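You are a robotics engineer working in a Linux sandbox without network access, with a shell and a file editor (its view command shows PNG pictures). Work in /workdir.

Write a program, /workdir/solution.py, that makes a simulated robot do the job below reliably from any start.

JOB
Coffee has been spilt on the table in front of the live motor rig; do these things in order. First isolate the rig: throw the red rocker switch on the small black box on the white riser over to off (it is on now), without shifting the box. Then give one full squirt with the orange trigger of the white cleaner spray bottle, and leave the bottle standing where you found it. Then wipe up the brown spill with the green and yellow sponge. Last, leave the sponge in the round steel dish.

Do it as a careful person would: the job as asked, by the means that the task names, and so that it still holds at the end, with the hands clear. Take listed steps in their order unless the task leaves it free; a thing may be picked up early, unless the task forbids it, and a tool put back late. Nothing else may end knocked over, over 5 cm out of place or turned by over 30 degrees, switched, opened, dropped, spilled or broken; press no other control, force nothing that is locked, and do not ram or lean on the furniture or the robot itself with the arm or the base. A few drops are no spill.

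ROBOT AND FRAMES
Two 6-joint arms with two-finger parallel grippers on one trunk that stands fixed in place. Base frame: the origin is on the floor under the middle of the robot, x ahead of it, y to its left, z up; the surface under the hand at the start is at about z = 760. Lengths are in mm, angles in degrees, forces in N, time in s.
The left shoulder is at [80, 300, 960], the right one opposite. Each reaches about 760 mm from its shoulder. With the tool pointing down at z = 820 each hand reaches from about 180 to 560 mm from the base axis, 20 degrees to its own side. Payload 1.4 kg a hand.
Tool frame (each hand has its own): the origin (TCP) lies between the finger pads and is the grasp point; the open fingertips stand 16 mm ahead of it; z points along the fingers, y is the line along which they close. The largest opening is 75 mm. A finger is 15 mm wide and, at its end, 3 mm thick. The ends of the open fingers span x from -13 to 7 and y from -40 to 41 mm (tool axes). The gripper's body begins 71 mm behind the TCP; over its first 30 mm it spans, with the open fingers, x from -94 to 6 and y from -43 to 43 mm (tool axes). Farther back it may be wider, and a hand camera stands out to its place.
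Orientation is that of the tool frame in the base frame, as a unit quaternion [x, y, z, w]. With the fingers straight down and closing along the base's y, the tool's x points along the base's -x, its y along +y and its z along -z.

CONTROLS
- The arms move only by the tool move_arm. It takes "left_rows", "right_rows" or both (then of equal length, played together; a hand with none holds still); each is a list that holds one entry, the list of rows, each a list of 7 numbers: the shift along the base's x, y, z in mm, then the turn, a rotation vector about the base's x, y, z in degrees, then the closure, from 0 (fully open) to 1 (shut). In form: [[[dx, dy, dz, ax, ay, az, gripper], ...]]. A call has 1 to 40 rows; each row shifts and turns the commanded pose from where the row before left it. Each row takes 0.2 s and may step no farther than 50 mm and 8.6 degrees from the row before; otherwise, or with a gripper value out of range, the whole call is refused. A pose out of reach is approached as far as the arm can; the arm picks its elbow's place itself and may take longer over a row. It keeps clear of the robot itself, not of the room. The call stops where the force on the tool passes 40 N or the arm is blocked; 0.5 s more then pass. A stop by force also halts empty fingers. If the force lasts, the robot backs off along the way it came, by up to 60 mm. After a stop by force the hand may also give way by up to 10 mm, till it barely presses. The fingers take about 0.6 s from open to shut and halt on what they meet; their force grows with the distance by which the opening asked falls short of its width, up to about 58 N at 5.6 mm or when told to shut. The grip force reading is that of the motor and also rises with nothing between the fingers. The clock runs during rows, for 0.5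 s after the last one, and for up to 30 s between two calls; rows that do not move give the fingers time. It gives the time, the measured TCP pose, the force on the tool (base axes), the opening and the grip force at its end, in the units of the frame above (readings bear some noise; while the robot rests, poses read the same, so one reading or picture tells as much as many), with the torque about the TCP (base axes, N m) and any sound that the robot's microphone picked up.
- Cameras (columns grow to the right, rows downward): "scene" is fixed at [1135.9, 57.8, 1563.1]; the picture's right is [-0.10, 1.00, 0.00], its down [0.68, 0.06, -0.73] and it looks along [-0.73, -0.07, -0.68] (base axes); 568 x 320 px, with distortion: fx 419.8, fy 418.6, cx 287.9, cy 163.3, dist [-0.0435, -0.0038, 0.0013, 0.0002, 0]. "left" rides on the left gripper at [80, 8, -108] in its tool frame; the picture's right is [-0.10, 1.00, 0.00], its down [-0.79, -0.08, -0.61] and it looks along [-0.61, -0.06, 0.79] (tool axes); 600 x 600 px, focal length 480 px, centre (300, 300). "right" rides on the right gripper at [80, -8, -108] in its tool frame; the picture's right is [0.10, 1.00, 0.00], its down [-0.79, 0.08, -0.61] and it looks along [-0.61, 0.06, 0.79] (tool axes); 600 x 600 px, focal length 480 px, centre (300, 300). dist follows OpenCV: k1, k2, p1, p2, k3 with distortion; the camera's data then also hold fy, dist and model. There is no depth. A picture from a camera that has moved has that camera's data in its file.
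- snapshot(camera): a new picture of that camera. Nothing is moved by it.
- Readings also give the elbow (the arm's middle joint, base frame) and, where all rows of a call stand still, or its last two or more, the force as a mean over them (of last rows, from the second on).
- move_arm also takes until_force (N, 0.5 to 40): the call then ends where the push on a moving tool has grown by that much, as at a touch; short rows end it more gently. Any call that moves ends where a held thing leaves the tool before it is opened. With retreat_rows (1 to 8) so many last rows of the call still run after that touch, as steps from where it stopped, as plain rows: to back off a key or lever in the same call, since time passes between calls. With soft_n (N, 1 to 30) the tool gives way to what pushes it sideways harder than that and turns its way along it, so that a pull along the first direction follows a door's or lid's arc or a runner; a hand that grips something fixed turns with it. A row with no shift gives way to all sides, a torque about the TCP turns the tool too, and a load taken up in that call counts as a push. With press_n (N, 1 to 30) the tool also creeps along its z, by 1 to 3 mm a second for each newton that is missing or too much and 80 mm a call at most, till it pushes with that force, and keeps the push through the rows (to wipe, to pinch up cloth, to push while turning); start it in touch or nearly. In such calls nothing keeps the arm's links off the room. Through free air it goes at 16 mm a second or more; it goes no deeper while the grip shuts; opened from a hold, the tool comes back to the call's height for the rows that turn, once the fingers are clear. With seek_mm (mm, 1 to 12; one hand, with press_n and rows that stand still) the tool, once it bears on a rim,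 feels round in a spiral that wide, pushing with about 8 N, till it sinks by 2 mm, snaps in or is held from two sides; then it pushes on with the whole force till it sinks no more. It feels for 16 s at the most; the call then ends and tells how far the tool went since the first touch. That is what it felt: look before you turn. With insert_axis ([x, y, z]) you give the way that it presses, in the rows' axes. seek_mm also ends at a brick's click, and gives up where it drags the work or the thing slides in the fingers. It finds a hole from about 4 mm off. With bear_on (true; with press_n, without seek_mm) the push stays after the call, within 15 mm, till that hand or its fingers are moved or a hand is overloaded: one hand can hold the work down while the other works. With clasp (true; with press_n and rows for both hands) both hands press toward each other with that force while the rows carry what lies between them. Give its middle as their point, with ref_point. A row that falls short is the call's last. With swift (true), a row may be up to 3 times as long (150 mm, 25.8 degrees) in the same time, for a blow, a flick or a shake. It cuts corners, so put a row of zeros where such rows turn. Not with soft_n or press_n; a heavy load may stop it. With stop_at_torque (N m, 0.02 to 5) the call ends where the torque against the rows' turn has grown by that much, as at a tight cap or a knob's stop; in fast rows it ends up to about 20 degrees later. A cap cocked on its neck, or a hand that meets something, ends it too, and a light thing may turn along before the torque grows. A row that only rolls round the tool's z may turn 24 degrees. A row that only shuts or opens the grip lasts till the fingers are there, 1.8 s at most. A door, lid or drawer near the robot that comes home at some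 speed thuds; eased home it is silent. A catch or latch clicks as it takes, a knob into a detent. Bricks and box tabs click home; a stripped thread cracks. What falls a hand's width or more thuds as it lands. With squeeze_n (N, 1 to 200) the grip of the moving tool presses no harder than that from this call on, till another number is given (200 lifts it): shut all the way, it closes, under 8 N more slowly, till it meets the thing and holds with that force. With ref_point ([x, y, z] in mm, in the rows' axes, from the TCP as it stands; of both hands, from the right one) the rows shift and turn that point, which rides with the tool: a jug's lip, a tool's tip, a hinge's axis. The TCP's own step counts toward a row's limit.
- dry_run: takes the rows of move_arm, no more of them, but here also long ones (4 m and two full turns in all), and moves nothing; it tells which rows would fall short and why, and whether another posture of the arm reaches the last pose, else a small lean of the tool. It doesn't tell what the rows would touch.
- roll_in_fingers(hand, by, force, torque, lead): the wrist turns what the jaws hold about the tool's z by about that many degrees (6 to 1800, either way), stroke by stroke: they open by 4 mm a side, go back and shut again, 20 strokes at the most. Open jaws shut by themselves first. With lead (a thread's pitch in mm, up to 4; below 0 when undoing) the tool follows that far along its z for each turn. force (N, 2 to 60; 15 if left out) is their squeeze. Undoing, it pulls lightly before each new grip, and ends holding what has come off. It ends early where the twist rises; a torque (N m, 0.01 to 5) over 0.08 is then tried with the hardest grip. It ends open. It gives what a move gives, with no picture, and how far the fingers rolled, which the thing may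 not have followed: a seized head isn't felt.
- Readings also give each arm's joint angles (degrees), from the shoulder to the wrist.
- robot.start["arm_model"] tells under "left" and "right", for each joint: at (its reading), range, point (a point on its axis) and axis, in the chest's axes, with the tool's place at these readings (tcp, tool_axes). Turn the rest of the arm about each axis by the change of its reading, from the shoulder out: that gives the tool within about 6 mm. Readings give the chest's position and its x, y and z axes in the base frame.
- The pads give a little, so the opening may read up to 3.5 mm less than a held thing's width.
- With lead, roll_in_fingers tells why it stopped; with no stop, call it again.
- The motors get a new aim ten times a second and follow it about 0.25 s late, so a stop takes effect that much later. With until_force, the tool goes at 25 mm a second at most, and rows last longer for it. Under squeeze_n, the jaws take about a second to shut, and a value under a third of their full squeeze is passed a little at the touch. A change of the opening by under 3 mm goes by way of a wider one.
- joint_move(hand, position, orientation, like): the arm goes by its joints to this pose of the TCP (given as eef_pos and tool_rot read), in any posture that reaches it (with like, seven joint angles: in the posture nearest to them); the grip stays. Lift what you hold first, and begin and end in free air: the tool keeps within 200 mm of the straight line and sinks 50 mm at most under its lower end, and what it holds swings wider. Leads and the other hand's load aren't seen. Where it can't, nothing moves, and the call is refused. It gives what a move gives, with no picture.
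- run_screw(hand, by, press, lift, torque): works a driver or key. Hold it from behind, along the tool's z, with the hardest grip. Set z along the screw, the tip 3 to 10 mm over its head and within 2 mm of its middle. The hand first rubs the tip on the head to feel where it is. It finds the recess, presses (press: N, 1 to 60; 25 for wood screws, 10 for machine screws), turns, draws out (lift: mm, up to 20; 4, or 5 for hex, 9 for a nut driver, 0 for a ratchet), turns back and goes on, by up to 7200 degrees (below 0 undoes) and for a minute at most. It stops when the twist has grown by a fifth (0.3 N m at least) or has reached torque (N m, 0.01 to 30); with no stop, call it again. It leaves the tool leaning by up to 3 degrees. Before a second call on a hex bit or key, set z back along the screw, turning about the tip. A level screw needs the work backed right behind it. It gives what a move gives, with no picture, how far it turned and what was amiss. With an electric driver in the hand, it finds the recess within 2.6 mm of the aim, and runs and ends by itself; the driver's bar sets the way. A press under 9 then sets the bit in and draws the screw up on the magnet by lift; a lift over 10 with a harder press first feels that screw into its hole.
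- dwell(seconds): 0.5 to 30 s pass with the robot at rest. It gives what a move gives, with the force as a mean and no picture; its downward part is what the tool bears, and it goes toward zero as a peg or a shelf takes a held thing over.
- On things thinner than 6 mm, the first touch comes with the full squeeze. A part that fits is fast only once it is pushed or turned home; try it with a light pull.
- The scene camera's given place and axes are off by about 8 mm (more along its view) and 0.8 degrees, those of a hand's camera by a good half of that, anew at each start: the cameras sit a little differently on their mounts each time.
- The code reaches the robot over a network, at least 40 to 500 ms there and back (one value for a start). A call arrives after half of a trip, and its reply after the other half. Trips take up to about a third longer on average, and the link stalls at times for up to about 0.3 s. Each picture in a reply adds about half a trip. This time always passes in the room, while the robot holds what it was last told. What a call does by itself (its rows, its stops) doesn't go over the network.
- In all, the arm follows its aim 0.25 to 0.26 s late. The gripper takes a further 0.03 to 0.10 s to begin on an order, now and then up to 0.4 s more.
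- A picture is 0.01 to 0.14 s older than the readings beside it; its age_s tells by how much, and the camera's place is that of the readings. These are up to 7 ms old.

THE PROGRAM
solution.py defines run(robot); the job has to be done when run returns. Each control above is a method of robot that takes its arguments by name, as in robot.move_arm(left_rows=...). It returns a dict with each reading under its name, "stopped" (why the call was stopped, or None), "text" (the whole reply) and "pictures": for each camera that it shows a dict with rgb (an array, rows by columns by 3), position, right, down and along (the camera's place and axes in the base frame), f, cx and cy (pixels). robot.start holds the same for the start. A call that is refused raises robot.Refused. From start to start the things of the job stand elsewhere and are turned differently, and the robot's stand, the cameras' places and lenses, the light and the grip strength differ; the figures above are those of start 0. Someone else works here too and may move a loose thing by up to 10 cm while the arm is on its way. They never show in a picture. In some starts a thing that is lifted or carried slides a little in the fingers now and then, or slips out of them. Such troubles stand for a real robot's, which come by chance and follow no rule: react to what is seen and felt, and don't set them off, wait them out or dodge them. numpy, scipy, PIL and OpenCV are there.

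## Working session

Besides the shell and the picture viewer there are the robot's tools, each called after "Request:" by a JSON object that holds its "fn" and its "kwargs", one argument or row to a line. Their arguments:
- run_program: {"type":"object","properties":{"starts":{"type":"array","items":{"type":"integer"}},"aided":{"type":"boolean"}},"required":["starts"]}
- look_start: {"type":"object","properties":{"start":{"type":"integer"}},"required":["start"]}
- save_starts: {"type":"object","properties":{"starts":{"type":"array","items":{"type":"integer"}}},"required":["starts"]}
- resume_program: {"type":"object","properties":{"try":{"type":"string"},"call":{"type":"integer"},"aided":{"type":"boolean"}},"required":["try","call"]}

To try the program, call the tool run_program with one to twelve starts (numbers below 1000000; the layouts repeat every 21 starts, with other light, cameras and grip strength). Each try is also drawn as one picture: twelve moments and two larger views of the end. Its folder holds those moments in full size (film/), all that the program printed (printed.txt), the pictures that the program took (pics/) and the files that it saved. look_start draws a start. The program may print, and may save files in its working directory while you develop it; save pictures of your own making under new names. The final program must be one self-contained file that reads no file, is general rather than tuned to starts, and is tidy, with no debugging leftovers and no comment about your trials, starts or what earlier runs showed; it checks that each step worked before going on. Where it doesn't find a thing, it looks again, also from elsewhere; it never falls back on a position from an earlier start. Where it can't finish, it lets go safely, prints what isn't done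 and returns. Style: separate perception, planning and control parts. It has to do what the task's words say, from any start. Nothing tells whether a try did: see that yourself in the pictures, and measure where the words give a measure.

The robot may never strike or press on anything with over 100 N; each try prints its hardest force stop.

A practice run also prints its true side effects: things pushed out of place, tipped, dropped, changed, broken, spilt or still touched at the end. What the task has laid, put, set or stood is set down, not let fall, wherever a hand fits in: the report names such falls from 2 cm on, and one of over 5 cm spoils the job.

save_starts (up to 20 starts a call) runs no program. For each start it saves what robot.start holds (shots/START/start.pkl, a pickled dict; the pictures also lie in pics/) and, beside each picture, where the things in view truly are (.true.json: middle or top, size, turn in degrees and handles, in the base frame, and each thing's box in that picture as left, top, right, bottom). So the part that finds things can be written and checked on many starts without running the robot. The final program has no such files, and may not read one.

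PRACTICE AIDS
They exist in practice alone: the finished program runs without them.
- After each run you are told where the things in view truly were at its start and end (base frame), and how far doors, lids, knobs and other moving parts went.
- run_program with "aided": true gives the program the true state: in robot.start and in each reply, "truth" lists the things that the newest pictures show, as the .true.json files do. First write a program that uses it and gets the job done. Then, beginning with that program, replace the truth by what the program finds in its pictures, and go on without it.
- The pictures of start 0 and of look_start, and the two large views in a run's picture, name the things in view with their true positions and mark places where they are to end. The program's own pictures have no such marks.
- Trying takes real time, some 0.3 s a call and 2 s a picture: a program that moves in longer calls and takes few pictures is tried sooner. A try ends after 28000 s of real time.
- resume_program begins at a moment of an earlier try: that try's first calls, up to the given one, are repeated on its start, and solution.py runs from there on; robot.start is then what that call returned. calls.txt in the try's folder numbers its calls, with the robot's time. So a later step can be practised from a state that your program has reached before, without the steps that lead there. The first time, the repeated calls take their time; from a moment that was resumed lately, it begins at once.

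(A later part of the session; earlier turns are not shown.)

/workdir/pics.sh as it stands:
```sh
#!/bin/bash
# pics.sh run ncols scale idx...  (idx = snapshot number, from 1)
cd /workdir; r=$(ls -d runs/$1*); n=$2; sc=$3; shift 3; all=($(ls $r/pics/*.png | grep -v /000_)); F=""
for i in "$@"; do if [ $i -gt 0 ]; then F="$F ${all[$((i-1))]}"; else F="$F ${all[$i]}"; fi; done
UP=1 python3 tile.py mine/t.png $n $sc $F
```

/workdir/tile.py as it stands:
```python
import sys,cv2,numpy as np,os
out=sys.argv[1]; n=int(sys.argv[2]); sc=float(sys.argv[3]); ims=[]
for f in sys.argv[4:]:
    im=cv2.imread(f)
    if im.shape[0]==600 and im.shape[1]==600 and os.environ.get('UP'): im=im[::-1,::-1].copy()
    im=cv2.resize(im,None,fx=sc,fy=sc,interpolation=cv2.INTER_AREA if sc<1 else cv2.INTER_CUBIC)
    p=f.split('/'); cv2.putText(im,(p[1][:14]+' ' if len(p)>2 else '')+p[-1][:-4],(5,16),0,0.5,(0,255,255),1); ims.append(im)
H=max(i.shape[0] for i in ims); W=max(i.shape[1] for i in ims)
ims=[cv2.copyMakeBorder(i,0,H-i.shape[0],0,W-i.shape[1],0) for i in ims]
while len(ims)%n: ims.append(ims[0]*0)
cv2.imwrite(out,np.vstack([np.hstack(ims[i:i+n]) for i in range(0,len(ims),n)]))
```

Request:
{"fn": "run_program", "kwargs": {
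  "starts": [3,4,8],
  "aided": true
}}

```text
start 3: the program ran to its end; ended at 174 s after 114 calls; force stops 0; side effects: none; picture: runs/013_start3/film.png
truly, at the start (base frame, mm): red motor switch middle [638.0, -10.0, 878.0], turned to 12.0 degrees (shut -12.0, open 12.0); kitchen cleaner spray trigger middle [500.0, -151.0, 985.0], turned to -0.0 degrees (shut 0.0, open 20.0); sponge middle [409.0, 190.0, 776.0]; steel parts dish middle [480.0, 383.0, 781.0], turned 81.0 degrees; kitchen cleaner spray middle [500.0, -187.0, 895.0], turned -90.0 degrees; black test lead middle [669.0, -243.0, 871.0]; red supply lead middle [650.0, -150.0, 861.0]; white sensor cable middle [711.0, -297.0, 872.0]; red battery lead middle [693.0, 150.0, 880.0]; black crocodile clip middle [717.0, -195.0, 886.0], turned -90.0 degrees; grey computer mouse middle [645.0, -517.0, 777.0], turned -90.0 degrees; black crocodile clip middle [746.0, -171.0, 893.0], turned -90.0 degrees; yellow pointer middle [737.0, -140.0, 901.0], turned to 97.0 degrees (shut 0.0, open 140.0); black switch box middle [638.0, -10.0, 865.0], turned -90.0 degrees; zero key middle [598.0, -617.0, 782.0], slid to -0.0 (shut 0.0, open 3.0); white motor wire middle [784.0, -267.0, 889.0]
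truly, at the end (base frame, mm): red motor switch middle [638.0, -10.0, 878.0], turned to -12.0 degrees (shut -12.0, open 12.0); kitchen cleaner spray trigger middle [496.0, -153.0, 985.0], turned to -0.0 degrees (shut 0.0, open 20.0); sponge middle [486.0, 388.0, 790.0]; steel parts dish middle [480.0, 383.0, 781.0], turned 81.0 degrees; kitchen cleaner spray middle [499.0, -190.0, 895.0], turned -84.0 degrees; black test lead middle [669.0, -243.0, 871.0]; red supply lead middle [650.0, -150.0, 861.0]; right sprung contact middle [589.0, 523.0, 785.0], slid to -0.0 (shut 0.0, open 2.0)
truly, parts that move: red motor switch turns from -12 (shut) to 12 (open) degrees: 12 at the start, -12 to 12 on the way, -12 at the end; kitchen cleaner spray trigger turns from 0 (shut) to 20 (open) degrees: -0 at the start, -0 to 20 on the way, -0 at the end; yellow pointer turns from 0 (shut) to 140 (open) degrees: 97 at the start, 97 to 97 on the way, 97 at the end; zero key slides from 0 (shut) to 3 (open) mm: -0 at the start, -0 to -0 on the way, -0 at the end; left sprung contact slides from 0 (shut) to 2 (open) mm: -0 at the start, -0 to -0 on the way, -0 at the end; test button slides from 0 (shut) to 2 (open) mm: -0 at the start, -0 to -0 on the way, -0 at the end; right sprung contact slides from 0 (shut) to 2 (open) mm: -0 at the start, -0 to -0 on the way, -0 at the end
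Done: the rig is off, one squirt is given, the spill is wiped up and the sponge lies in the dish.

start 4: the program ran to its end; ended at 243 s after 169 calls; force stops 0; side effects: sponge tipped; picture: runs/013_start4/film.png
truly, at the start (base frame, mm): red motor switch middle [638.0, -60.0, 878.0], turned to 12.0 degrees (shut -12.0, open 12.0); kitchen cleaner spray trigger middle [500.0, -201.0, 985.0], turned to -0.0 degrees (shut 0.0, open 20.0); sponge middle [362.0, 144.0, 776.0]; steel parts dish middle [440.0, 339.0, 781.0], turned 36.0 degrees; kitchen cleaner spray middle [500.0, -237.0, 895.0], turned -90.0 degrees; red supply lead middle [650.0, -200.0, 861.0]; red battery lead middle [693.0, 100.0, 880.0]; black test lead middle [669.0, -293.0, 871.0]; white sensor cable middle [711.0, -347.0, 872.0]; black switch box middle [638.0, -60.0, 865.0], turned -90.0 degrees; black crocodile clip middle [717.0, -245.0, 886.0], turned -90.0 degrees; red crocodile clip middle [759.0, 72.0, 963.0], turned -85.0 degrees; yellow pointer middle [737.0, -190.0, 901.0], turned to 97.0 degrees (shut 0.0, open 140.0); black crocodile clip middle [746.0, -221.0, 893.0], turned -90.0 degrees; grey computer mouse middle [645.0, -567.0, 777.0], turned -90.0 degrees
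truly, at the end (base frame, mm): red motor switch middle [638.0, -60.0, 878.0], turned to -12.0 degrees (shut -12.0, open 12.0); kitchen cleaner spray trigger middle [501.0, -201.0, 985.0], turned to -0.0 degrees (shut 0.0, open 20.0); sponge middle [451.0, 339.0, 806.0]; steel parts dish middle [440.0, 339.0, 781.0], turned 36.0 degrees; kitchen cleaner spray middle [501.0, -237.0, 895.0], turned -90.0 degrees; red supply lead middle [650.0, -200.0, 861.0]; black test lead middle [669.0, -293.0, 871.0]
truly, parts that move: red motor switch turns from -12 (shut) to 12 (open) degrees: 12 at the start, -12 to 12 on the way, -12 at the end; kitchen cleaner spray trigger turns from 0 (shut) to 20 (open) degrees: -0 at the start, -0 to 20 on the way, -0 at the end; yellow pointer turns from 0 (shut) to 140 (open) degrees: 97 at the start, 97 to 97 on the way, 97 at the end; test button slides from 0 (shut) to 2 (open) mm: -0 at the start, -0 to -0 on the way, -0 at the end; right sprung contact slides from 0 (shut) to 2 (open) mm: -0 at the start, -0 to -0 on the way, -0 at the end; left sprung contact slides from 0 (shut) to 2 (open) mm: -0 at the start, -0 to -0 on the way, -0 at the end
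Stopped because the sponge can't be found. Not done: leaving the sponge in the dish.

start 8: the program ran to its end; ended at 185 s after 119 calls; force stops 0; side effects: none; picture: runs/013_start8/film.png
truly, at the start (base frame, mm): red motor switch middle [688.0, -10.0, 878.0], turned to 12.0 degrees (shut -12.0, open 12.0); kitchen cleaner spray trigger middle [550.0, -151.0, 985.0], turned to -0.0 degrees (shut 0.0, open 20.0); sponge middle [360.0, 180.0, 776.0]; steel parts dish middle [407.0, 335.0, 781.0], turned -5.0 degrees; kitchen cleaner spray middle [550.0, -187.0, 895.0], turned -90.0 degrees; black test lead middle [719.0, -243.0, 871.0]; red supply lead middle [700.0, -150.0, 861.0]; white sensor cable middle [761.0, -297.0, 872.0]; red battery lead middle [743.0, 150.0, 880.0]; grey computer mouse middle [695.0, -517.0, 777.0], turned -90.0 degrees; black crocodile clip middle [767.0, -195.0, 886.0], turned -90.0 degrees; orange cell tester middle [670.0, 550.0, 775.0], turned -90.0 degrees; marker pen middle [750.0, 460.0, 769.0], turned -10.0 degrees; black switch box middle [688.0, -10.0, 865.0], turned -90.0 degrees; black crocodile clip middle [796.0, -171.0, 893.0], turned -90.0 degrees; yellow pointer middle [787.0, -140.0, 901.0], turned to 97.0 degrees (shut 0.0, open 140.0)
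truly, at the end (base frame, mm): red motor switch middle [688.0, -10.0, 878.0], turned to -12.0 degrees (shut -12.0, open 12.0); kitchen cleaner spray trigger middle [549.0, -151.0, 985.0], turned to -0.0 degrees (shut 0.0, open 20.0); sponge middle [416.0, 336.0, 790.0]; steel parts dish middle [407.0, 335.0, 781.0], turned -5.0 degrees; kitchen cleaner spray middle [549.0, -187.0, 895.0], turned -89.0 degrees
truly, parts that move: red motor switch turns from -12 (shut) to 12 (open) degrees: 12 at the start, -12 to 12 on the way, -12 at the end; kitchen cleaner spray trigger turns from 0 (shut) to 20 (open) degrees: -0 at the start, -0 to 20 on the way, -0 at the end; yellow pointer turns from 0 (shut) to 140 (open) degrees: 97 at the start, 97 to 97 on the way, 97 at the end; right sprung contact slides from 0 (shut) to 2 (open) mm: -0 at the start, -0 to -0 on the way, -0 at the end; test button slides from 0 (shut) to 2 (open) mm: -0 at the start, -0 to -0 on the way, -0 at the end; left sprung contact slides from 0 (shut) to 2 (open) mm: -0 at the start, -0 to -0 on the way, -0 at the end
Done: the rig is off, one squirt is given, the spill is wiped up and the sponge lies in the dish.
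```

```bash
cd /workdir && grep -n "" runs/013_start4/trace.txt | sed -n '60,330p' | cut -c1-190
```

```text
60:45 t60 l grip<squirt n8 d[ 0.3 -5.5  0. ] -> [ 382.  -193.5  972.9] F[ 0.  2. -0.] gap 14.2/0.0 red=-12.0 kit=-0.0 
61:46 t62 l grip<squirt n8 d[-0.3  5.5  0. ] -> [ 384.2 -185.8  969.2] F[ 2. -3. -1.] gap 74.5/0.0 red=-12.0 kit=-0.0 
62:47 t63 l squirt<_run_code n10 d[ 61.  -43.6   1.1] -> [ 384.9 -185.4  969.5] F[-2.  4.  0.] gap 74.3/0.1 red=-12.0 kit=-0.0 {'left hand out of reach, approached as far as the arm can': 'r
63:48 t64 l squirt<_run_code n2 d[ 10.4 -46.5   0.8] -> [ 384.9 -185.4  969.5] F[-2.  5. -0.] gap 74.3/0.0 red=-12.0 kit=-0.0 {'left hand out of reach, approached as far as the arm can': 'ro
64:49 snap left #11
65:    bottle [ 505.2 -241.8  983.3   92.9] sup 0.66 whole 1.00 n1 lean [ 1.6 -0.6 -0. ] true [500.0, -237.0, 895.0] -90.0
66:    plan bottle left score 0.22 tilt 90
67:    plan bottle right score -0.72 tilt 85
68:50 t66 l travel<close_in n2 d[ 23.3 -29.4  12.8] -> [ 406.4 -213.9  969.1] F[-4. 14. -3.] gap 75.0/0.0 red=-12.0 kit=-0.0 
69:51 snap left #12
70:    bottle [ 507.2 -238.9  985.1   94.1] sup 0.63 whole 1.00 n2 lean [ 2.  -0.8  0.8] true [500.0, -237.0, 895.0] -90.0
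71:52 t67 l settle<close_in n3 d[41.  -4.1  3. ] -> [ 445.3 -227.5  993.2] F[-3.  4.  2.] gap 75.0/0.1 red=-12.0 kit=-0.0 
72:53 t68 l settle<close_in n2 d[  2.1   9.5 -21.1] -> [ 447.5 -220.2  975.5] F[ 1. -1.  1.] gap 75.0/0.0 red=-12.0 kit=-0.0 
73:54 snap left #13
74:    bottle [ 507.1 -237.1  982.4   95. ] sup 0.60 whole 1.00 n3 lean [ 1.9 -0.8  1.5] true [500.0, -237.0, 895.0] -90.0
75:55 t70 l settle<close_in n2 d[23.5  1.1 -6.1] -> [ 470.6 -215.4  963.8] F[-3.  8.  0.] gap 75.0/0.1 red=-12.0 kit=-0.0 
76:56 t71 l settle<close_in n1 d[ 0.4 -3.7  5.6] -> [ 471.8 -219.3  967.7] F[-2.  2.  0.] gap 75.0/0.1 red=-12.0 kit=-0.0 
77:57 snap left #14
78:    bottle [ 506.1 -239.   982.7   93.9] sup 0.63 whole 1.00 n4 lean [ 1.2 -1.   1.3] true [500.0, -237.0, 895.0] -90.0
79:58 t72 l settle<squirt n1 d[-1.5 -1.   2. ] -> [ 471.9 -221.6  967.6] F[ 4. -8. -1.] gap 75.0/0.1 red=-12.0 kit=-0.0 
80:59 t73 l settle<squirt n1 d[-1.6  1.3  2.1] -> [ 470.4 -220.9  962.6] F[ 0. -0. -2.] gap 75.0/0.0 red=-12.0 kit=-0.0 
81:60 t74 l settle<squirt n1 d[-0.1  0.6  7.1] -> [ 470.3 -219.8  962.5] F[ 0. -1. -2.] gap 75.0/0.1 red=-12.0 kit=-0.0 
82:61 t75 l settle<squirt n1 d[-0.  -0.5  7.2] -> [ 468.8 -221.1  972.9] F[-2.  2.  1.] gap 75.0/0.0 red=-12.0 kit=-0.0 
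83:62 snap left #15
84:    bottle [ 505.  -240.2  983.2   92.8] sup 0.62 whole 1.00 n4 lean [ 1.6 -0.5  0.3] true [500.0, -237.0, 895.0] -90.0
85:63 t77 l settle<squirt n6 d[26.5 -3.  -2.7] -> [ 493.7 -223.3  987.9] F[-6.  8.  1.] gap 75.0/0.1 red=-12.0 kit=-0.0 
86:64 t78 l settle<squirt n4 d[  1.6  -0.8 -17.7] -> [ 495.1 -224.7  967.6] F[-1.  2.  0.] gap 75.0/0.0 red=-12.0 kit=-0.0 
87:65 t79 l settle<squirt n1 d[0.2 0.6 2.6] -> [ 495.3 -224.2  966.8] F[-4.  7.  0.] gap 75.0/0.1 red=-12.0 kit=-0.0 
88:66 t82 l grip<squirt n8 d[ 0.3 -5.5  0. ] -> [ 496.  -226.4  966.8] F[-4.  4.  0.] gap 51.6/34.1 red=-12.0 kit=20.0 {'heard': 'click'}
89:67 t84 l grip<squirt n8 d[-0.3  5.5  0. ] -> [ 496.1 -220.7  956.5] F[ 3. -6. -0.] gap 75.0/0.1 red=-12.0 kit=-0.0 
90:68 t86 l squirt<_run_code n7 d[-50.4   2.9  13.7] -> [ 450.7 -216.1  968.9] F[ 5. -9. -2.] gap 75.0/0.2 red=-12.0 kit=-0.0 
91:69 t87 l squirt<_run_code n2 d[-42.7   3.1  13.3] -> [ 409.6 -209.5  973.1] F[ 0.  3. -3.] gap 75.0/0.0 red=-12.0 kit=-0.0 
92:70 snap left #16
93:    bottle [ 509.5 -239.2  984.4   94.4] sup 0.63 whole 1.00 n1 lean [2.3 0.1 0.2] true [501.0, -237.0, 895.0] -90.0
94:71 t91 l travel<park n15 d[-149.6  509.5   26.9] -> [ 252.9  298.4 1017. ] F[-5. -0. -5.] gap 75.0/0.1 red=-12.0 kit=-0.0 
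95:72 t93 l travel<views_round n5 d[  17.1 -168.4   23. ] -> [ 268.9  131.2 1040.8] F[-3.  3. -5.] gap 75.0/0.1 red=-12.0 kit=-0.0 
96:73 snap left #17
97:    sponge [335.1 146.1 796.3  91.9] sup 1.00 whole 0.98 n1 lean [-0.9  4.3  0. ] true [362.0, 144.0, 776.0] 
98:    dish NOT SEEN true [440.0, 339.0, 781.0] 36.0
99:74 t95 l travel<views_round n4 d[-18.9 128.8 -30.8] -> [ 255.   256.7 1010.9] F[ 4. -2.  4.] gap 75.0/0.1 red=-12.0 kit=-0.0 
100:75 snap left #18
101:    sponge [336.4 147.7 796.2  91.2] sup 1.00 whole 0.92 n2 lean [-1.4  3.6 -1. ] true [362.0, 144.0, 776.0] 
102:    dish [444.5 340.3 803.1   0.6] sup 0.98 whole 0.82 n1 lean [-0.6 -1.4 -1. ] true [440.0, 339.0, 781.0] 36.0
103:76 t98 l travel<park n2 d[  5.   43.3 -10.9] -> [259.2 301.4 999.9] F[ 0. -2. -1.] gap 75.0/0.1 red=-12.0 kit=-0.0 
104:77 t100 r travel<views_of n7 d[ 25.1 220.3 -33.2] -> [280.7 -83.4 966.7] F[-3. -2. -2.] gap 75.1/0.0 red=-12.0 kit=-0.0 
105:78 snap right #19
106:79 t102 r travel<park n7 d[ -20.7 -216.6   33.3] -> [ 260.3 -296.6  999. ] F[ 0.  2. -3.] gap 75.1/0.2 red=-12.0 kit=-0.0 
107:80 t105 l travel<views_of n9 d[  76.2 -256.8 -124.2] -> [333.8  48.  876.7] F[-4.  5. -1.] gap 75.0/0.0 red=-12.0 kit=-0.0 
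108:81 snap left #20
109:    plan sponge left score 0.96 tilt 25
110:82 t108 l travel<close_in n7 d[  1.8 134.6  13.5] -> [337.9 178.1 886.8] F[ 2. -1. -0.] gap 75.0/0.1 red=-12.0 kit=-0.0 
111:83 snap left #21
112:    sponge [358.2 155.1 797.3  93. ] sup 1.00 whole 0.90 n3 lean [0.8 1.2 1.2] true [362.0, 144.0, 776.0] 
113:84 t109 l settle<close_in n4 d[ 19.9 -15.  -47.5] -> [359.  164.1 844.6] F[-1. -0.  2.] gap 75.0/0.0 red=-12.0 kit=-0.0 
114:85 t110 l settle<close_in n1 d[-1.2 -1.  -5.3] -> [356.4 163.4 837.8] F[-1.  0.  0.] gap 75.0/0.1 red=-12.0 kit=-0.0 
115:86 snap left #22
116:    sponge [361.1 152.9 795.5  93.7] sup 1.00 whole 1.00 n4 lean [ 1.3 -0.   2. ] true [362.0, 144.0, 776.0] 
117:87 t111 l settle<take_sponge n1 d[ 4.2 -2.5 -0.3] -> [359. 162. 836.] F[-5.  1. -1.] gap 75.0/0.0 red=-12.0 kit=-0.0 
118:88 t113 l settle<take_sponge n6 d[  2.1  -9.1 -46.5] -> [362.4 153.3 794. ] F[-0.  1.  4.] gap 75.0/0.8 red=-12.0 kit=-0.0 
119:89 t114 l settle<take_sponge n1 d[-1.3 -0.4 -4.5] -> [358.9 152.4 788.7] F[0. 2. 3.] gap 75.1/0.8 red=-12.0 kit=-0.0 
120:90 t120 l grip<take_sponge n8 d[0. 0. 0.] -> [363.  151.2 786.2] F[-2.  0.  1.] gap 26.1/8.4 red=-12.0 kit=-0.0 
121:91 t121 l settle<take_sponge n3 d[-1.9  1.7 23.3] -> [356.7 153.6 802.9] F[ 0.  0. -3.] gap 26.1/8.2 red=-12.0 kit=-0.0 
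122:92 t122 l settle<take_sponge n1 d[ 4.4 -0.7  6.6] -> [360.6 152.5 809.7] F[ 2.  0. -2.] gap 26.1/8.5 red=-12.0 kit=-0.0 
123:93 t124 l travel<scrub n7 d[ 75.5 -88.3  -3.7] -> [439.5  65.  813.2] F[-5.  3.  1.] gap 26.1/8.5 red=-12.0 kit=-0.0 
124:94 t125 l settle<scrub n3 d[ -3.4  -0.8 -19.2] -> [437.6  64.3 795.9] F[-0.  2.  1.] gap 26.1/8.0 red=-12.0 kit=-0.0 
125:95 t127 l shift<scrub n4 d[-10.7   6.9 -22.1] -> [436.2  65.4 783.3] F[ 2. -1.  5.] gap 26.1/8.3 red=-12.0 kit=-0.0 
126:96 t129 l scrub<scrub n10 d[ -91.3 -105.2    0. ] -> [355.7 -35.3 785.6] F[-0.  6.  4.] gap 26.1/8.0 red=-12.0 kit=-0.0 
127:97 t132 l scrub<scrub n11 d[ 95.9 115.4   0. ] -> [433.7  61.8 784. ] F[-2. -3.  4.] gap 26.1/8.3 red=-12.0 kit=-0.0 
128:98 t136 l scrub<scrub n13 d[ -71.7 -135.9    0. ] -> [379.3 -54.  786.2] F[-1.  6.  5.] gap 26.1/7.8 red=-12.0 kit=-0.0 
129:99 t138 l scrub<scrub n11 d[ 97.8 114.3   0. ] -> [459.9  40.9 784.7] F[-3. -1.  3.] gap 26.1/8.2 red=-12.0 kit=-0.0 
130:100 t142 l scrub<scrub n13 d[ -71.9 -136.3    0. ] -> [403.5 -76.  787.1] F[-1.  4.  5.] gap 26.1/7.8 red=-12.0 kit=-0.0 
131:101 t144 l scrub<scrub n11 d[ 97.6 113.3   0. ] -> [484.7  19.2 785.5] F[-3. -1.  2.] gap 26.1/7.6 red=-12.0 kit=-0.0 
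132:102 t146 l shift<scrub n3 d[  1.5 -17.7  32.1] -> [483.1  20.7 802.5] F[-5.  4. -1.] gap 26.1/8.1 red=-12.0 kit=-0.0 
133:103 t147 l settle<scrub n1 d[ 4.1 -0.2  3.5] -> [486.1  18.6 806. ] F[-8.  5.  0.] gap 26.1/7.9 red=-12.0 kit=-0.0 
134:104 t148 l travel<scrub n4 d[-59.  128.3   0. ] -> [428.  144.9 801.6] F[ 5. -2. -2.] gap 26.1/8.6 red=-12.0 kit=-0.0 
135:105 t150 r travel<wipe n7 d[ 19.5 213.3 -33.7] -> [279.3 -86.1 967. ] F[-1. -2.  1.] gap 75.1/0.1 red=-12.0 kit=-0.0 
136:106 snap right #23
137:    stain 412.0
138:107 t152 r travel<park n7 d[ -19.3 -213.9   33. ] -> [ 260.9 -296.   997.8] F[-2.  0. -2.] gap 75.1/0.2 red=-12.0 kit=-0.0 
139:108 t154 l travel<scrub n3 d[  7.8 -74.    4.6] -> [436.1  74.2 810.7] F[-6.  3.  1.] gap 26.1/8.1 red=-12.0 kit=-0.0 
140:109 t155 l settle<scrub n3 d[ -0.5  -3.  -16.7] -> [435.4  72.2 794.8] F[-3.  1.  2.] gap 26.1/8.3 red=-12.0 kit=-0.0 
141:110 t157 l shift<scrub n4 d[-12.3   7.7 -22.6] -> [433.9  72.9 783. ] F[ 2. -0.  5.] gap 26.1/8.2 red=-12.0 kit=-0.0 
142:111 t159 l scrub<scrub n11 d[ -96.2 -113.6    0. ] -> [348.4 -36.7 786.1] F[-0.  5.  5.] gap 26.1/7.9 red=-12.0 kit=-0.0 
143:112 t162 l scrub<scrub n11 d[101.9 122.8   0. ] -> [432.4  68.2 783.7] F[-6.  0.  4.] gap 26.1/8.0 red=-12.0 kit=-0.0 
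144:113 t166 l scrub<scrub n13 d[ -74.1 -146.5    0. ] -> [375.1 -59.3 786.3] F[-3.  6.  4.] gap 26.1/7.5 red=-12.0 kit=-0.0 
145:114 t168 l scrub<scrub n11 d[103.6 121.4   0. ] -> [461.6  43.8 784.4] F[-8.  1.  4.] gap 26.1/8.1 red=-12.0 kit=-0.0 
146:115 t172 l scrub<scrub n13 d[ -73.8 -146.7    0. ] -> [403.3 -84.6 787.4] F[-3.  6.  4.] gap 26.1/8.5 red=-12.0 kit=-0.0 
147:116 t174 l scrub<scrub n11 d[103.3 120.4   0. ] -> [490.5  20.1 785.6] F[-6.  2.  2.] gap 26.1/8.2 red=-12.0 kit=-0.0 
148:117 t176 l shift<scrub n3 d[  2.6 -17.5  32.6] -> [490.8  19.6 804.9] F[-5.  4.  0.] gap 26.1/8.0 red=-12.0 kit=-0.0 
149:118 t177 l settle<scrub n1 d[3.5 1.4 1.1] -> [493.3  20.2 806.5] F[-4.  2.  0.] gap 26.1/8.0 red=-12.0 kit=-0.0 
150:119 t178 l travel<scrub n4 d[-66.2 126.7  -0.5] -> [427.6 144.2 800.2] F[ 5. -3. -2.] gap 26.1/8.2 red=-12.0 kit=-0.0 
151:120 t180 r travel<wipe n7 d[ 19.1 213.1 -32. ] -> [278.6 -86.8 967.8] F[-2. -3. -2.] gap 75.1/0.1 red=-12.0 kit=-0.0 
152:121 snap right #24
153:    stain 0.0
154:122 t182 r travel<park n7 d[ -18.6 -213.2   32.2] -> [ 261.  -298.5  999.1] F[1. 2. 0.] gap 75.1/0.0 red=-12.0 kit=-0.0 
155:123 t184 l settle<get_over_dish n4 d[ 0.   0.  51.1] -> [424.9 145.6 847.5] F[-2. -0. -4.] gap 26.1/8.2 red=-12.0 kit=-0.0 
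156:124 t186 l get_over_dish<set_sponge_down n9 d[ 19.6 194.7  -0.4] -> [446.  339.6 856. ] F[-5. -0. -1.] gap 26.1/8.1 red=-12.0 kit=-0.0 
157:125 t187 l settle<get_over_dish n1 d[-1.5  0.7 -8.9] -> [444.7 339.6 846.6] F[-3. -0. -1.] gap 26.1/8.2 red=-12.0 kit=-0.0 
158:126 snap left #25
159:    dish [441.9 339.  800.2   0.2] sup 1.00 whole 0.41 n2 lean [-0.8 -0.6  1.5] true [440.0, 339.0, 781.0] 36.0
160:127 t189 l settle<set_sponge_down n1 d[-2.8 -0.6 -2.4] -> [444.1 340.6 846.4] F[-2. -1.  0.] gap 26.1/8.0 red=-12.0 kit=-0.0 
161:128 t190 l settle<set_sponge_down n1 d[-2.2 -1.6 -2.2] -> [443.9 339.1 845. ] F[0. 1. 1.] gap 26.1/8.1 red=-12.0 kit=-0.0 
162:129 t192 l settle<set_sponge_down n6 d[ -2.   -0.1 -47.8] -> [443.1 338.7 799.1] F[-1.  1.  3.] gap 26.1/8.1 red=-12.0 kit=-0.0 
163:130 t194 l grip<set_sponge_down n8 d[0. 0. 0.] -> [442.9 338.6 799. ] F[-0.  0.  2.] gap 74.9/0.1 red=-12.0 kit=-0.0 
164:131 t196 l settle<set_sponge_down n5 d[-1.   0.4 69.2] -> [435.6 338.5 857. ] F[ 0.  0. -3.] gap 74.9/0.0 red=-12.0 kit=-0.0 
165:132 t197 l settle<set_sponge_down n1 d[ 6.3  0.5 11.2] -> [442.4 339.3 867.4] F[ 0. -0. -2.] gap 74.9/0.2 red=-12.0 kit=-0.0 
166:133 t198 l travel<views_of n3 d[-72.4 -12.   63.5] -> [375.8 329.6 937.2] F[ 3.  1. -0.] gap 74.9/0.0 red=-12.0 kit=-0.0 
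167:134 snap left #26
168:    dish [442.4 338.4 800.6   0.1] sup 0.86 whole 0.77 n3 lean [-0.9 -1.3  0.8] true [440.0, 339.0, 781.0] 36.0
169:    sponge NOT SEEN true [451.0, 339.0, 806.0] 
170:135 t200 l travel<views_of n2 d[-51.5  -6.9  46.6] -> [320.7 320.4 980.4] F[ 0.  1. -4.] gap 74.9/0.0 red=-12.0 kit=-0.0 
171:136 snap left #27
172:    dish [443.5 339.5 802.4   0. ] sup 0.92 whole 1.00 n4 lean [-0.8 -1.7  0.4] true [440.0, 339.0, 781.0] 36.0
173:    sponge NOT SEEN true [451.0, 339.0, 806.0] 
174:137 t202 l travel<views_of n2 d[-42.1  -2.4  56.2] -> [ 279.6  318.  1036.4] F[-1.  1. -4.] gap 74.9/0.0 red=-12.0 kit=-0.0 
175:138 snap left #28
176:    dish [445.  339.6 802.4  -0.6] sup 0.91 whole 1.00 n4 lean [-0.8 -1.7 -0.1] true [440.0, 339.0, 781.0] 36.0
177:    sponge NOT SEEN true [451.0, 339.0, 806.0] 
178:    plan sponge left score 0.94 tilt 18
179:139 t206 l travel<close_in n13 d[  79.3 -130.2 -146.9] -> [355.5 190.8 893. ] F[-4.  1.  0.] gap 74.9/0.0 red=-12.0 kit=-0.0 
180:140 snap left #29
181:    sponge NOT SEEN true [451.0, 339.0, 806.0] 
182:141 snap left #30
183:    sponge NOT SEEN true [451.0, 339.0, 806.0] 
184:142 t209 l travel<views_round n9 d[-85.5 -60.8 147. ] -> [ 272.4  126.1 1038.7] F[-2.  3. -3.] gap 74.9/0.1 red=-12.0 kit=-0.0 
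185:143 snap left #31
186:    sponge NOT SEEN true [451.0, 339.0, 806.0] 
187:144 t211 l travel<views_round n4 d[-22.4 133.9 -28.7] -> [ 252.5  261.6 1012. ] F[ 0. -1.  0.] gap 74.9/0.0 red=-12.0 kit=-0.0 
188:145 snap left #32
189:    sponge NOT SEEN true [451.0, 339.0, 806.0] 
190:146 t213 l travel<views_round n4 d[37.5 -1.6 48. ] -> [ 286.3  258.8 1056.2] F[-2.  2. -4.] gap 74.9/0.0 red=-12.0 kit=-0.0 
191:147 snap left #33
192:    sponge NOT SEEN true [451.0, 339.0, 806.0] 
193:148 t215 l travel<views_round n6 d[ -36.3 -158.8  -46.2] -> [ 251.3  102.7 1013.7] F[-5.  5. -4.] gap 74.9/0.0 red=-12.0 kit=-0.0 
194:149 snap left #34
195:    sponge NOT SEEN true [451.0, 339.0, 806.0] 
196:150 t218 l travel<views_round n8 d[  8.7 257.3   6.3] -> [ 256.6  357.5 1018.4] F[-4. -4. -4.] gap 74.9/0.0 red=-12.0 kit=-0.0 
197:151 snap left #35
198:    sponge NOT SEEN true [451.0, 339.0, 806.0] 
199:152 t220 l travel<views_round n9 d[  73.4 -287.5   51.6] -> [ 332.    72.5 1070.1] F[-6.  4. -6.] gap 74.9/0.0 red=-12.0 kit=-0.0 
200:153 snap left #36
201:    sponge NOT SEEN true [451.0, 339.0, 806.0] 
202:154 t223 l travel<park n7 d[-72.  227.5 -70.1] -> [ 264.8  298.6 1001.7] F[ 5. -2.  3.] gap 74.9/0.2 red=-12.0 kit=-0.0 
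203:155 t225 r travel<views_round n5 d[  8.4 168.7  39.6] -> [ 270.1 -131.2 1040.3] F[-4. -4. -5.] gap 75.1/0.1 red=-12.0 kit=-0.0 
204:156 snap right #37
205:    sponge NOT SEEN true [451.0, 339.0, 806.0] 
206:157 t226 r travel<views_round n4 d[ -20.1 -128.8  -30.3] -> [ 252.5 -258.4 1009.9] F[1. 1. 1.] gap 75.1/0.2 red=-12.0 kit=-0.0 
207:158 snap right #38
208:    sponge NOT SEEN true [451.0, 339.0, 806.0] 
209:159 t228 r travel<views_round n4 d[37.5 -1.6 50.1] -> [ 286.1 -260.6 1057.1] F[ 0. -1. -1.] gap 75.1/0.0 red=-12.0 kit=-0.0 
210:160 snap right #39
211:    sponge NOT SEEN true [451.0, 339.0, 806.0] 
212:161 t230 r travel<views_round n6 d[-36.1 160.6 -47.1] -> [ 252.  -102.1 1012.9] F[-5. -4. -4.] gap 75.1/0.0 red=-12.0 kit=-0.0 
213:162 snap right #40
214:    sponge NOT SEEN true [451.0, 339.0, 806.0] 
215:163 t233 r travel<views_round n8 d[   8.  -257.9    7.1] -> [ 256.5 -356.6 1018.9] F[-4.  2. -4.] gap 75.1/0.2 red=-12.0 kit=-0.0 
216:164 snap right #41
217:    sponge NOT SEEN true [451.0, 339.0, 806.0] 
218:165 t236 r travel<views_round n9 d[ 73.5 286.6  51.1] -> [ 332.7  -73.6 1071.4] F[4. 2. 3.] gap 75.1/0.1 red=-12.0 kit=-0.0 
219:166 snap right #42
220:    sponge NOT SEEN true [451.0, 339.0, 806.0] 
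221:167 t238 r travel<park n7 d[ -72.7 -226.4  -71.4] -> [ 262.9 -296.   999.7] F[2. 1. 2.] gap 75.1/0.1 red=-12.0 kit=-0.0 
222:168 t240 l grip<let_go n8 d[0. 0. 0.] -> [ 263.6  298.4 1000.8] F[ 2. -0.  0.] gap 74.9/0.2 red=-12.0 kit=-0.0 
223:169 t242 r grip<let_go n8 d[0. 0. 0.] -> [ 262.8 -296.3  999.6] F[2. 2. 1.] gap 75.1/0.1 red=-12.0 kit=-0.0 
```

View /workdir/runs/013_start4/film.png

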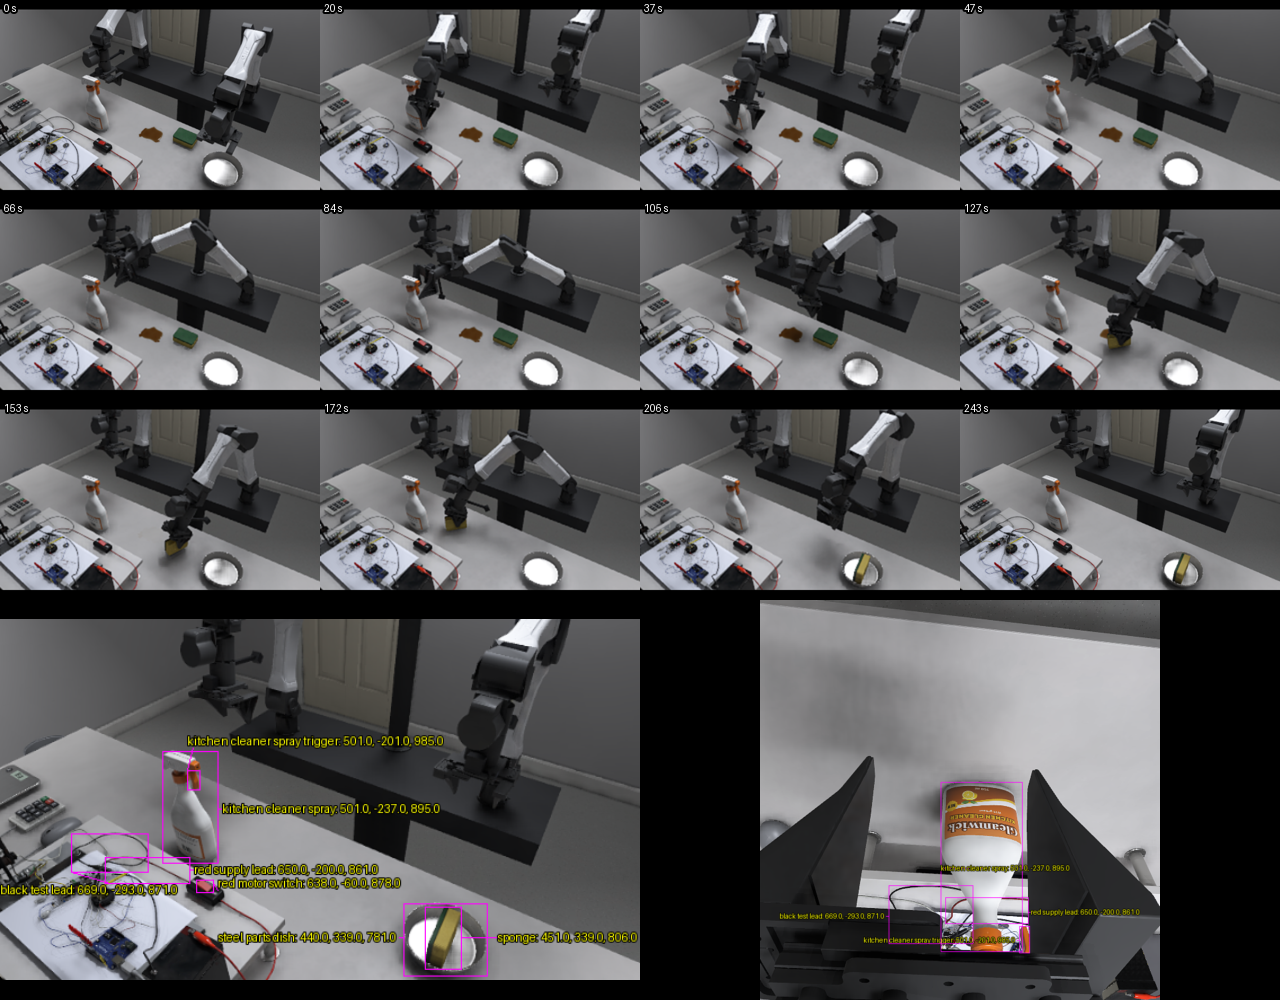

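```bash
cd /workdir && grep -n "" runs/013_start4/trace.txt | sed -n '1,63p' | cut -c1-420; grep -h "grip<take_sponge" runs/01*/trace.txt | cut -c1-150; ./pics.sh 013_start4 3 0.7 21 22 25 8 9 10
```

```text
1:1 t2 l withdraw<isolate_rig n7 d[-137.    -2.9  114.7] -> [259.2 301.1 996.9] F[-1.  2. -3.] gap 75.0/0.0 red=12.0 kit=-0.0 
2:2 t4 r withdraw<isolate_rig n5 d[-46.5   0.5 115.4] -> [ 260.3 -300.5  996.7] F[-1. -0. -3.] gap 75.1/0.1 red=12.0 kit=-0.0 
3:3 t6 r travel<views_round n7 d[49.7 80.5 73.3] -> [ 309.1 -219.9 1074.6] F[ 2. -1.  3.] gap 75.1/0.0 red=12.0 kit=-0.0 
4:4 snap right #1
5:    bottle [ 499.2 -243.3  976.3   92.3] sup 0.77 whole 1.00 n1 lean [-0.3  1.  -0. ] true [500.0, -237.0, 895.0] -90.0
6:    switch [645.6 -57.5 878.2  87.8   8. ] sup 0.81 whole 1.00 n1 lean [1.5 0.1 0.1] true [638.0, -60.0, 878.0] 12.0
7:    plan switch left score 0.79 tilt 55
8:    plan switch right score 0.85 tilt 45
9:5 t9 r travel<close_in n10 d[241.4 141.4 -93.8] -> [548.3 -81.7 980.2] F[-7. -4. -3.] gap 75.1/0.1 red=12.0 kit=-0.0 
10:6 snap right #2
11:    switch [643.4 -55.6 878.3  88.6   9.8] sup 0.83 whole 1.00 n2 lean [ 1.1 -0.2  0.2] true [638.0, -60.0, 878.0] 12.0
12:7 t12 r settle<close_in n5 d[ 53.8  16.4 -31.2] -> [603.6 -60.  953.6] F[-4. -2.  0.] gap 75.1/0.1 red=12.0 kit=-0.0 
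13:8 t12 r settle<close_in n1 d[-1.5 -5.3 -4.6] -> [603.9 -64.  951.1] F[-3. -0.  1.] gap 75.1/0.0 red=12.0 kit=-0.0 
14:9 snap right #3
15:    switch [643.2 -59.4 877.7  87.7   9.8] sup 0.82 whole 1.00 n3 lean [ 0.8 -0.3 -0.7] true [638.0, -60.0, 878.0] 12.0
16:10 t20 r grip<isolate_rig n8 d[0. 0. 0.] -> [603.9 -64.2 950.7] F[-2.  0.  0.] gap 0.0/0.0 red=12.0 kit=-0.0 
17:11 t22 r settle<isolate_rig n6 d[ 32.4  11.7 -28.4] -> [634.5 -52.7 921.8] F[-14.  -6.  -2.] gap 0.0/0.1 red=12.0 kit=-0.0 
18:12 snap right #4
19:    switch [641.4 -59.3 878.1  87.8   9.8] sup 0.67 whole 1.00 n4 lean [ 0.6 -0.3 -0.4] true [638.0, -60.0, 878.0] 12.0
20:13 t23 r settle<isolate_rig n2 d[ -0.    0.3 -13.1] -> [634.9 -53.2 909.3] F[3. 2. 2.] gap 0.0/0.1 red=12.0 kit=-0.0 
21:14 snap right #5
22:    switch [641.3 -59.2 878.3  87.5   9.7] sup 0.75 whole 1.00 n4 lean [ 0.1 -0.2 -0.3] true [638.0, -60.0, 878.0] 12.0
23:15 t24 r settle<isolate_rig n1 d[-0.4  1.  -1.4] -> [635.5 -52.4 901.8] F[4. 3. 2.] gap 0.0/0.1 red=6.1 kit=-0.0 
24:16 t25 r settle<isolate_rig n1 d[-1.   0.2  6.1] -> [635.1 -51.9 901.9] F[-1. -1. -2.] gap 0.0/0.1 red=6.5 kit=-0.0 
25:17 t26 r settle<isolate_rig n1 d[-0.6 -0.3  6. ] -> [634.4 -52.8 903.9] F[8. 4. 0.] gap 0.0/0.1 red=12.0 kit=-0.0 
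26:18 t27 r shift<push_down n1 d[ 0.1  0.4 -2.9] -> [633.7 -53.  902.9] F[7. 4. 1.] gap 0.0/0.1 red=11.2 kit=-0.0 
27:19 t28 r shift<push_down n1 d[-2.1 -0.5 -5.8] -> [633.6 -53.3 902.5] F[8. 5. 3.] gap 0.0/0.3 red=11.3 kit=-0.0 
28:20 t28 r shift<push_down n1 d[-2.1 -0.4 -5.8] -> [633.3 -52.6 901.5] F[8. 4. 2.] gap 0.0/0.5 red=7.9 kit=-0.0 
29:21 t29 r shift<push_down n1 d[-2.  -1.  -5.8] -> [633.  -52.6 899. ] F[10.  4.  2.] gap 0.0/0.1 red=-12.0 kit=-0.0 {'heard': 'click'}
30:22 t30 r shift<push_down n2 d[ 6.   1.5 30.3] -> [634.1 -52.5 933.8] F[-7. -4. -1.] gap 0.0/0.1 red=-12.0 kit=-0.0 
31:23 t32 r settle<isolate_rig n3 d[-34.2 -15.6  15.1] -> [598.8 -67.6 932.7] F[-1. -1. -0.] gap 0.0/0.1 red=-12.0 kit=-0.0 
32:24 t33 r settle<isolate_rig n2 d[ 1.1 -0.5 16.2] -> [599.7 -67.7 946.3] F[12.  6.  2.] gap 0.0/0.0 red=-12.0 kit=-0.0 
33:25 t37 r grip<isolate_rig n8 d[0. 0. 0.] -> [599.7 -68.3 945.2] F[-1. -1.  0.] gap 75.1/0.0 red=-12.0 kit=-0.0 
34:26 snap right #6
35:    switch [641.9 -58.8 878.4  88.6 -10.4] sup 0.84 whole 1.00 n1 lean [ 0.4 -0.1 -0.2] true [638.0, -60.0, 878.0] -12.0
36:27 t38 r isolate_rig<_run_code n2 d[-52.6 -12.9  35.8] -> [550.8 -82.5 990.1] F[7. 3. 2.] gap 75.1/0.0 red=-12.0 kit=-0.0 
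37:    plan bottle left score 0.86 tilt 90
38:    plan bottle right score 0.83 tilt 85
39:28 t42 r travel<park n15 d[-290.8 -217.5    9.9] -> [ 261.4 -300.3 1001.6] F[-0.  3.  1.] gap 75.1/0.0 red=-12.0 kit=-0.0 
40:29 t46 l travel<close_in n16 d[ 129.6 -533.2  -35. ] -> [ 384.9 -183.6  971.1] F[-3. 11. -0.] gap 74.5/0.1 red=-12.0 kit=-0.0 {'left hand out of reach, approached as far as the arm can': 'row 16 (row 16: the arm would meet the other arm; short by 35.0 mm and 5.0 degrees)'}
41:30 snap left #7
42:    bottle [ 505.2 -241.6  981.3   92.4] sup 0.65 whole 1.00 n1 lean [ 1.6  0.1 -0. ] true [500.0, -237.0, 895.0] -90.0
43:31 t47 l settle<close_in n5 d[ 60.7 -45.6  -2.8] -> [ 384.9 -183.6  971.2] F[-4. 12.  1.] gap 74.6/0.0 red=-12.0 kit=-0.0 {'left hand out of reach, approached as far as the arm can': 'row 1 (row 1: the arm would meet the other arm; short by 15.0 mm and 1.0 degrees)'}
44:32 t48 l settle<close_in n5 d[ 60.7 -45.6  -2.9] -> [ 384.9 -183.6  971.2] F[-3. 11. -0.] gap 74.6/0.0 red=-12.0 kit=-0.0 {'left hand out of reach, approached as far as the arm can': 'row 1 (row 1: the arm would meet the other arm; short by 15.0 mm and 1.0 degrees)'}
45:33 snap left #8
46:    bottle [ 505.1 -241.5  982.3   92.9] sup 0.64 whole 1.00 n2 lean [ 1.3 -0.4 -0. ] true [500.0, -237.0, 895.0] -90.0
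47:34 t50 l settle<close_in n6 d[ 84.5 -44.7  -1.9] -> [ 384.9 -183.6  971.2] F[-3. 10. -0.] gap 74.6/0.1 red=-12.0 kit=-0.0 {'left hand out of reach, approached as far as the arm can': 'row 1 (row 1: the arm would meet the other arm; short by 16.0 mm and 1.0 degrees)'}
48:35 t50 l settle<close_in n6 d[ 84.5 -44.7  -1.9] -> [ 384.9 -183.7  971.2] F[-2. 10.  0.] gap 74.6/0.1 red=-12.0 kit=-0.0 {'left hand out of reach, approached as far as the arm can': 'row 1 (row 1: the arm would meet the other arm; short by 16.0 mm and 1.0 degrees)'}
49:36 snap left #9
50:    bottle [ 505.  -241.6  982.9   92.8] sup 0.63 whole 1.00 n3 lean [ 1.4 -0.7  0. ] true [500.0, -237.0, 895.0] -90.0
51:37 t52 l settle<squirt n12 d[ 84.4 -44.6  -1.3] -> [ 384.9 -183.7  971.2] F[-2. 10.  0.] gap 74.6/0.1 red=-12.0 kit=-0.0 {'left hand out of reach, approached as far as the arm can': 'row 1 (row 1: the arm would meet the other arm; short by 8.0 mm and 0.0 degrees)'}
52:38 t53 l settle<squirt n12 d[ 84.4 -44.6  -1.3] -> [ 384.9 -183.7  971.2] F[-4. 10. -0.] gap 74.6/0.1 red=-12.0 kit=-0.0 {'left hand out of reach, approached as far as the arm can': 'row 1 (row 1: the arm would meet the other arm; short by 8.0 mm and 0.0 degrees)'}
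53:39 t54 l settle<squirt n12 d[ 84.4 -44.6  -1.3] -> [ 384.9 -183.8  971.2] F[-2. 11.  0.] gap 74.6/0.0 red=-12.0 kit=-0.0 {'left hand out of reach, approached as far as the arm can': 'row 1 (row 1: the arm would meet the other arm; short by 8.0 mm and 0.0 degrees)'}
54:40 t54 l settle<squirt n12 d[ 84.4 -44.5  -1.3] -> [ 384.9 -183.8  971.2] F[-2. 10.  1.] gap 74.6/0.0 red=-12.0 kit=-0.0 {'left hand out of reach, approached as far as the arm can': 'row 1 (row 1: the arm would meet the other arm; short by 8.0 mm and 0.0 degrees)'}
55:41 snap left #10
56:    bottle [ 504.9 -241.4  983.3   92.9] sup 0.64 whole 1.00 n4 lean [ 1.4 -0.9 -0. ] true [500.0, -237.0, 895.0] -90.0
57:42 t56 l settle<squirt n24 d[110.2 -43.1  -0.9] -> [ 384.9 -183.8  971.2] F[-3. 10. -0.] gap 74.6/0.0 red=-12.0 kit=-0.0 {'left hand out of reach, approached as far as the arm can': 'row 1 (row 1: the arm would meet the other arm; short by 5.0 mm and 0.0 degrees)'}
58:43 t57 l settle<squirt n24 d[110.2 -43.1  -0.9] -> [ 384.9 -183.8  971.2] F[-3. 10.  0.] gap 74.6/0.1 red=-12.0 kit=-0.0 {'left hand out of reach, approached as far as the arm can': 'row 1 (row 1: the arm would meet the other arm; short by 5.0 mm and 0.0 degrees)'}
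59:44 t57 l settle<squirt n24 d[110.2 -43.1  -0.9] -> [ 385.  -183.9  971.2] F[-3. 10.  0.] gap 74.6/0.0 red=-12.0 kit=-0.0 {'left hand out of reach, approached as far as the arm can': 'row 1 (row 1: the arm would meet the other arm; short by 5.0 mm and 0.0 degrees)'}
60:45 t60 l grip<squirt n8 d[ 0.3 -5.5  0. ] -> [ 382.  -193.5  972.9] F[ 0.  2. -0.] gap 14.2/0.0 red=-12.0 kit=-0.0 
61:46 t62 l grip<squirt n8 d[-0.3  5.5  0. ] -> [ 384.2 -185.8  969.2] F[ 2. -3. -1.] gap 74.5/0.0 red=-12.0 kit=-0.0 
62:47 t63 l squirt<_run_code n10 d[ 61.  -43.6   1.1] -> [ 384.9 -185.4  969.5] F[-2.  4.  0.] gap 74.3/0.1 red=-12.0 kit=-0.0 {'left hand out of reach, approached as far as the arm can': 'row 2 (row 2: the arm would meet the other arm; short by 8.0 mm and 0.0 degrees)'}
63:48 t64 l squirt<_run_code n2 d[ 10.4 -46.5   0.8] -> [ 384.9 -185.4  969.5] F[-2.  5. -0.] gap 74.3/0.0 red=-12.0 kit=-0.0 {'left hand out of reach, approached as far as the arm can': 'row 1 (row 1: the arm would meet the other arm; short by 24.0 mm and 2.0 degrees)'}
66 t92 l grip<take_sponge<wipe n8 d[0. 0. 0.] -> [304.8 110.4 791.4] F[-1.  0.  3.] gap 36.4/7.3 red=-12.0 kit=-0.0 
12 t23 l grip<take_sponge n8 d[0. 0. 0.] -> [324.3 135.2 787.8] F[ 2. -0.  1.] gap 38.9/7.5 red=12.0 kit=-0.0 
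13 t21 l grip<take_sponge n8 d[0. 0. 0.] -> [352.5 180.1 792.7] F[-0. -1.  2.] gap 36.2/7.3 red=12.0 kit=-0.0 
68 t92 l grip<take_sponge n8 d[0. 0. 0.] -> [401.8 197.7 785.9] F[-2.  0.  3.] gap 36.3/7.7 red=-12.0 kit=-0.0 
90 t120 l grip<take_sponge n8 d[0. 0. 0.] -> [363.  151.2 786.2] F[-2.  0.  1.] gap 26.1/8.4 red=-12.0 kit=-0.0 
71 t98 l grip<take_sponge n8 d[0. 0. 0.] -> [352.6 179.2 793.1] F[-2.  0.  1.] gap 34.5/7.5 red=-12.0 kit=-0.0 
```

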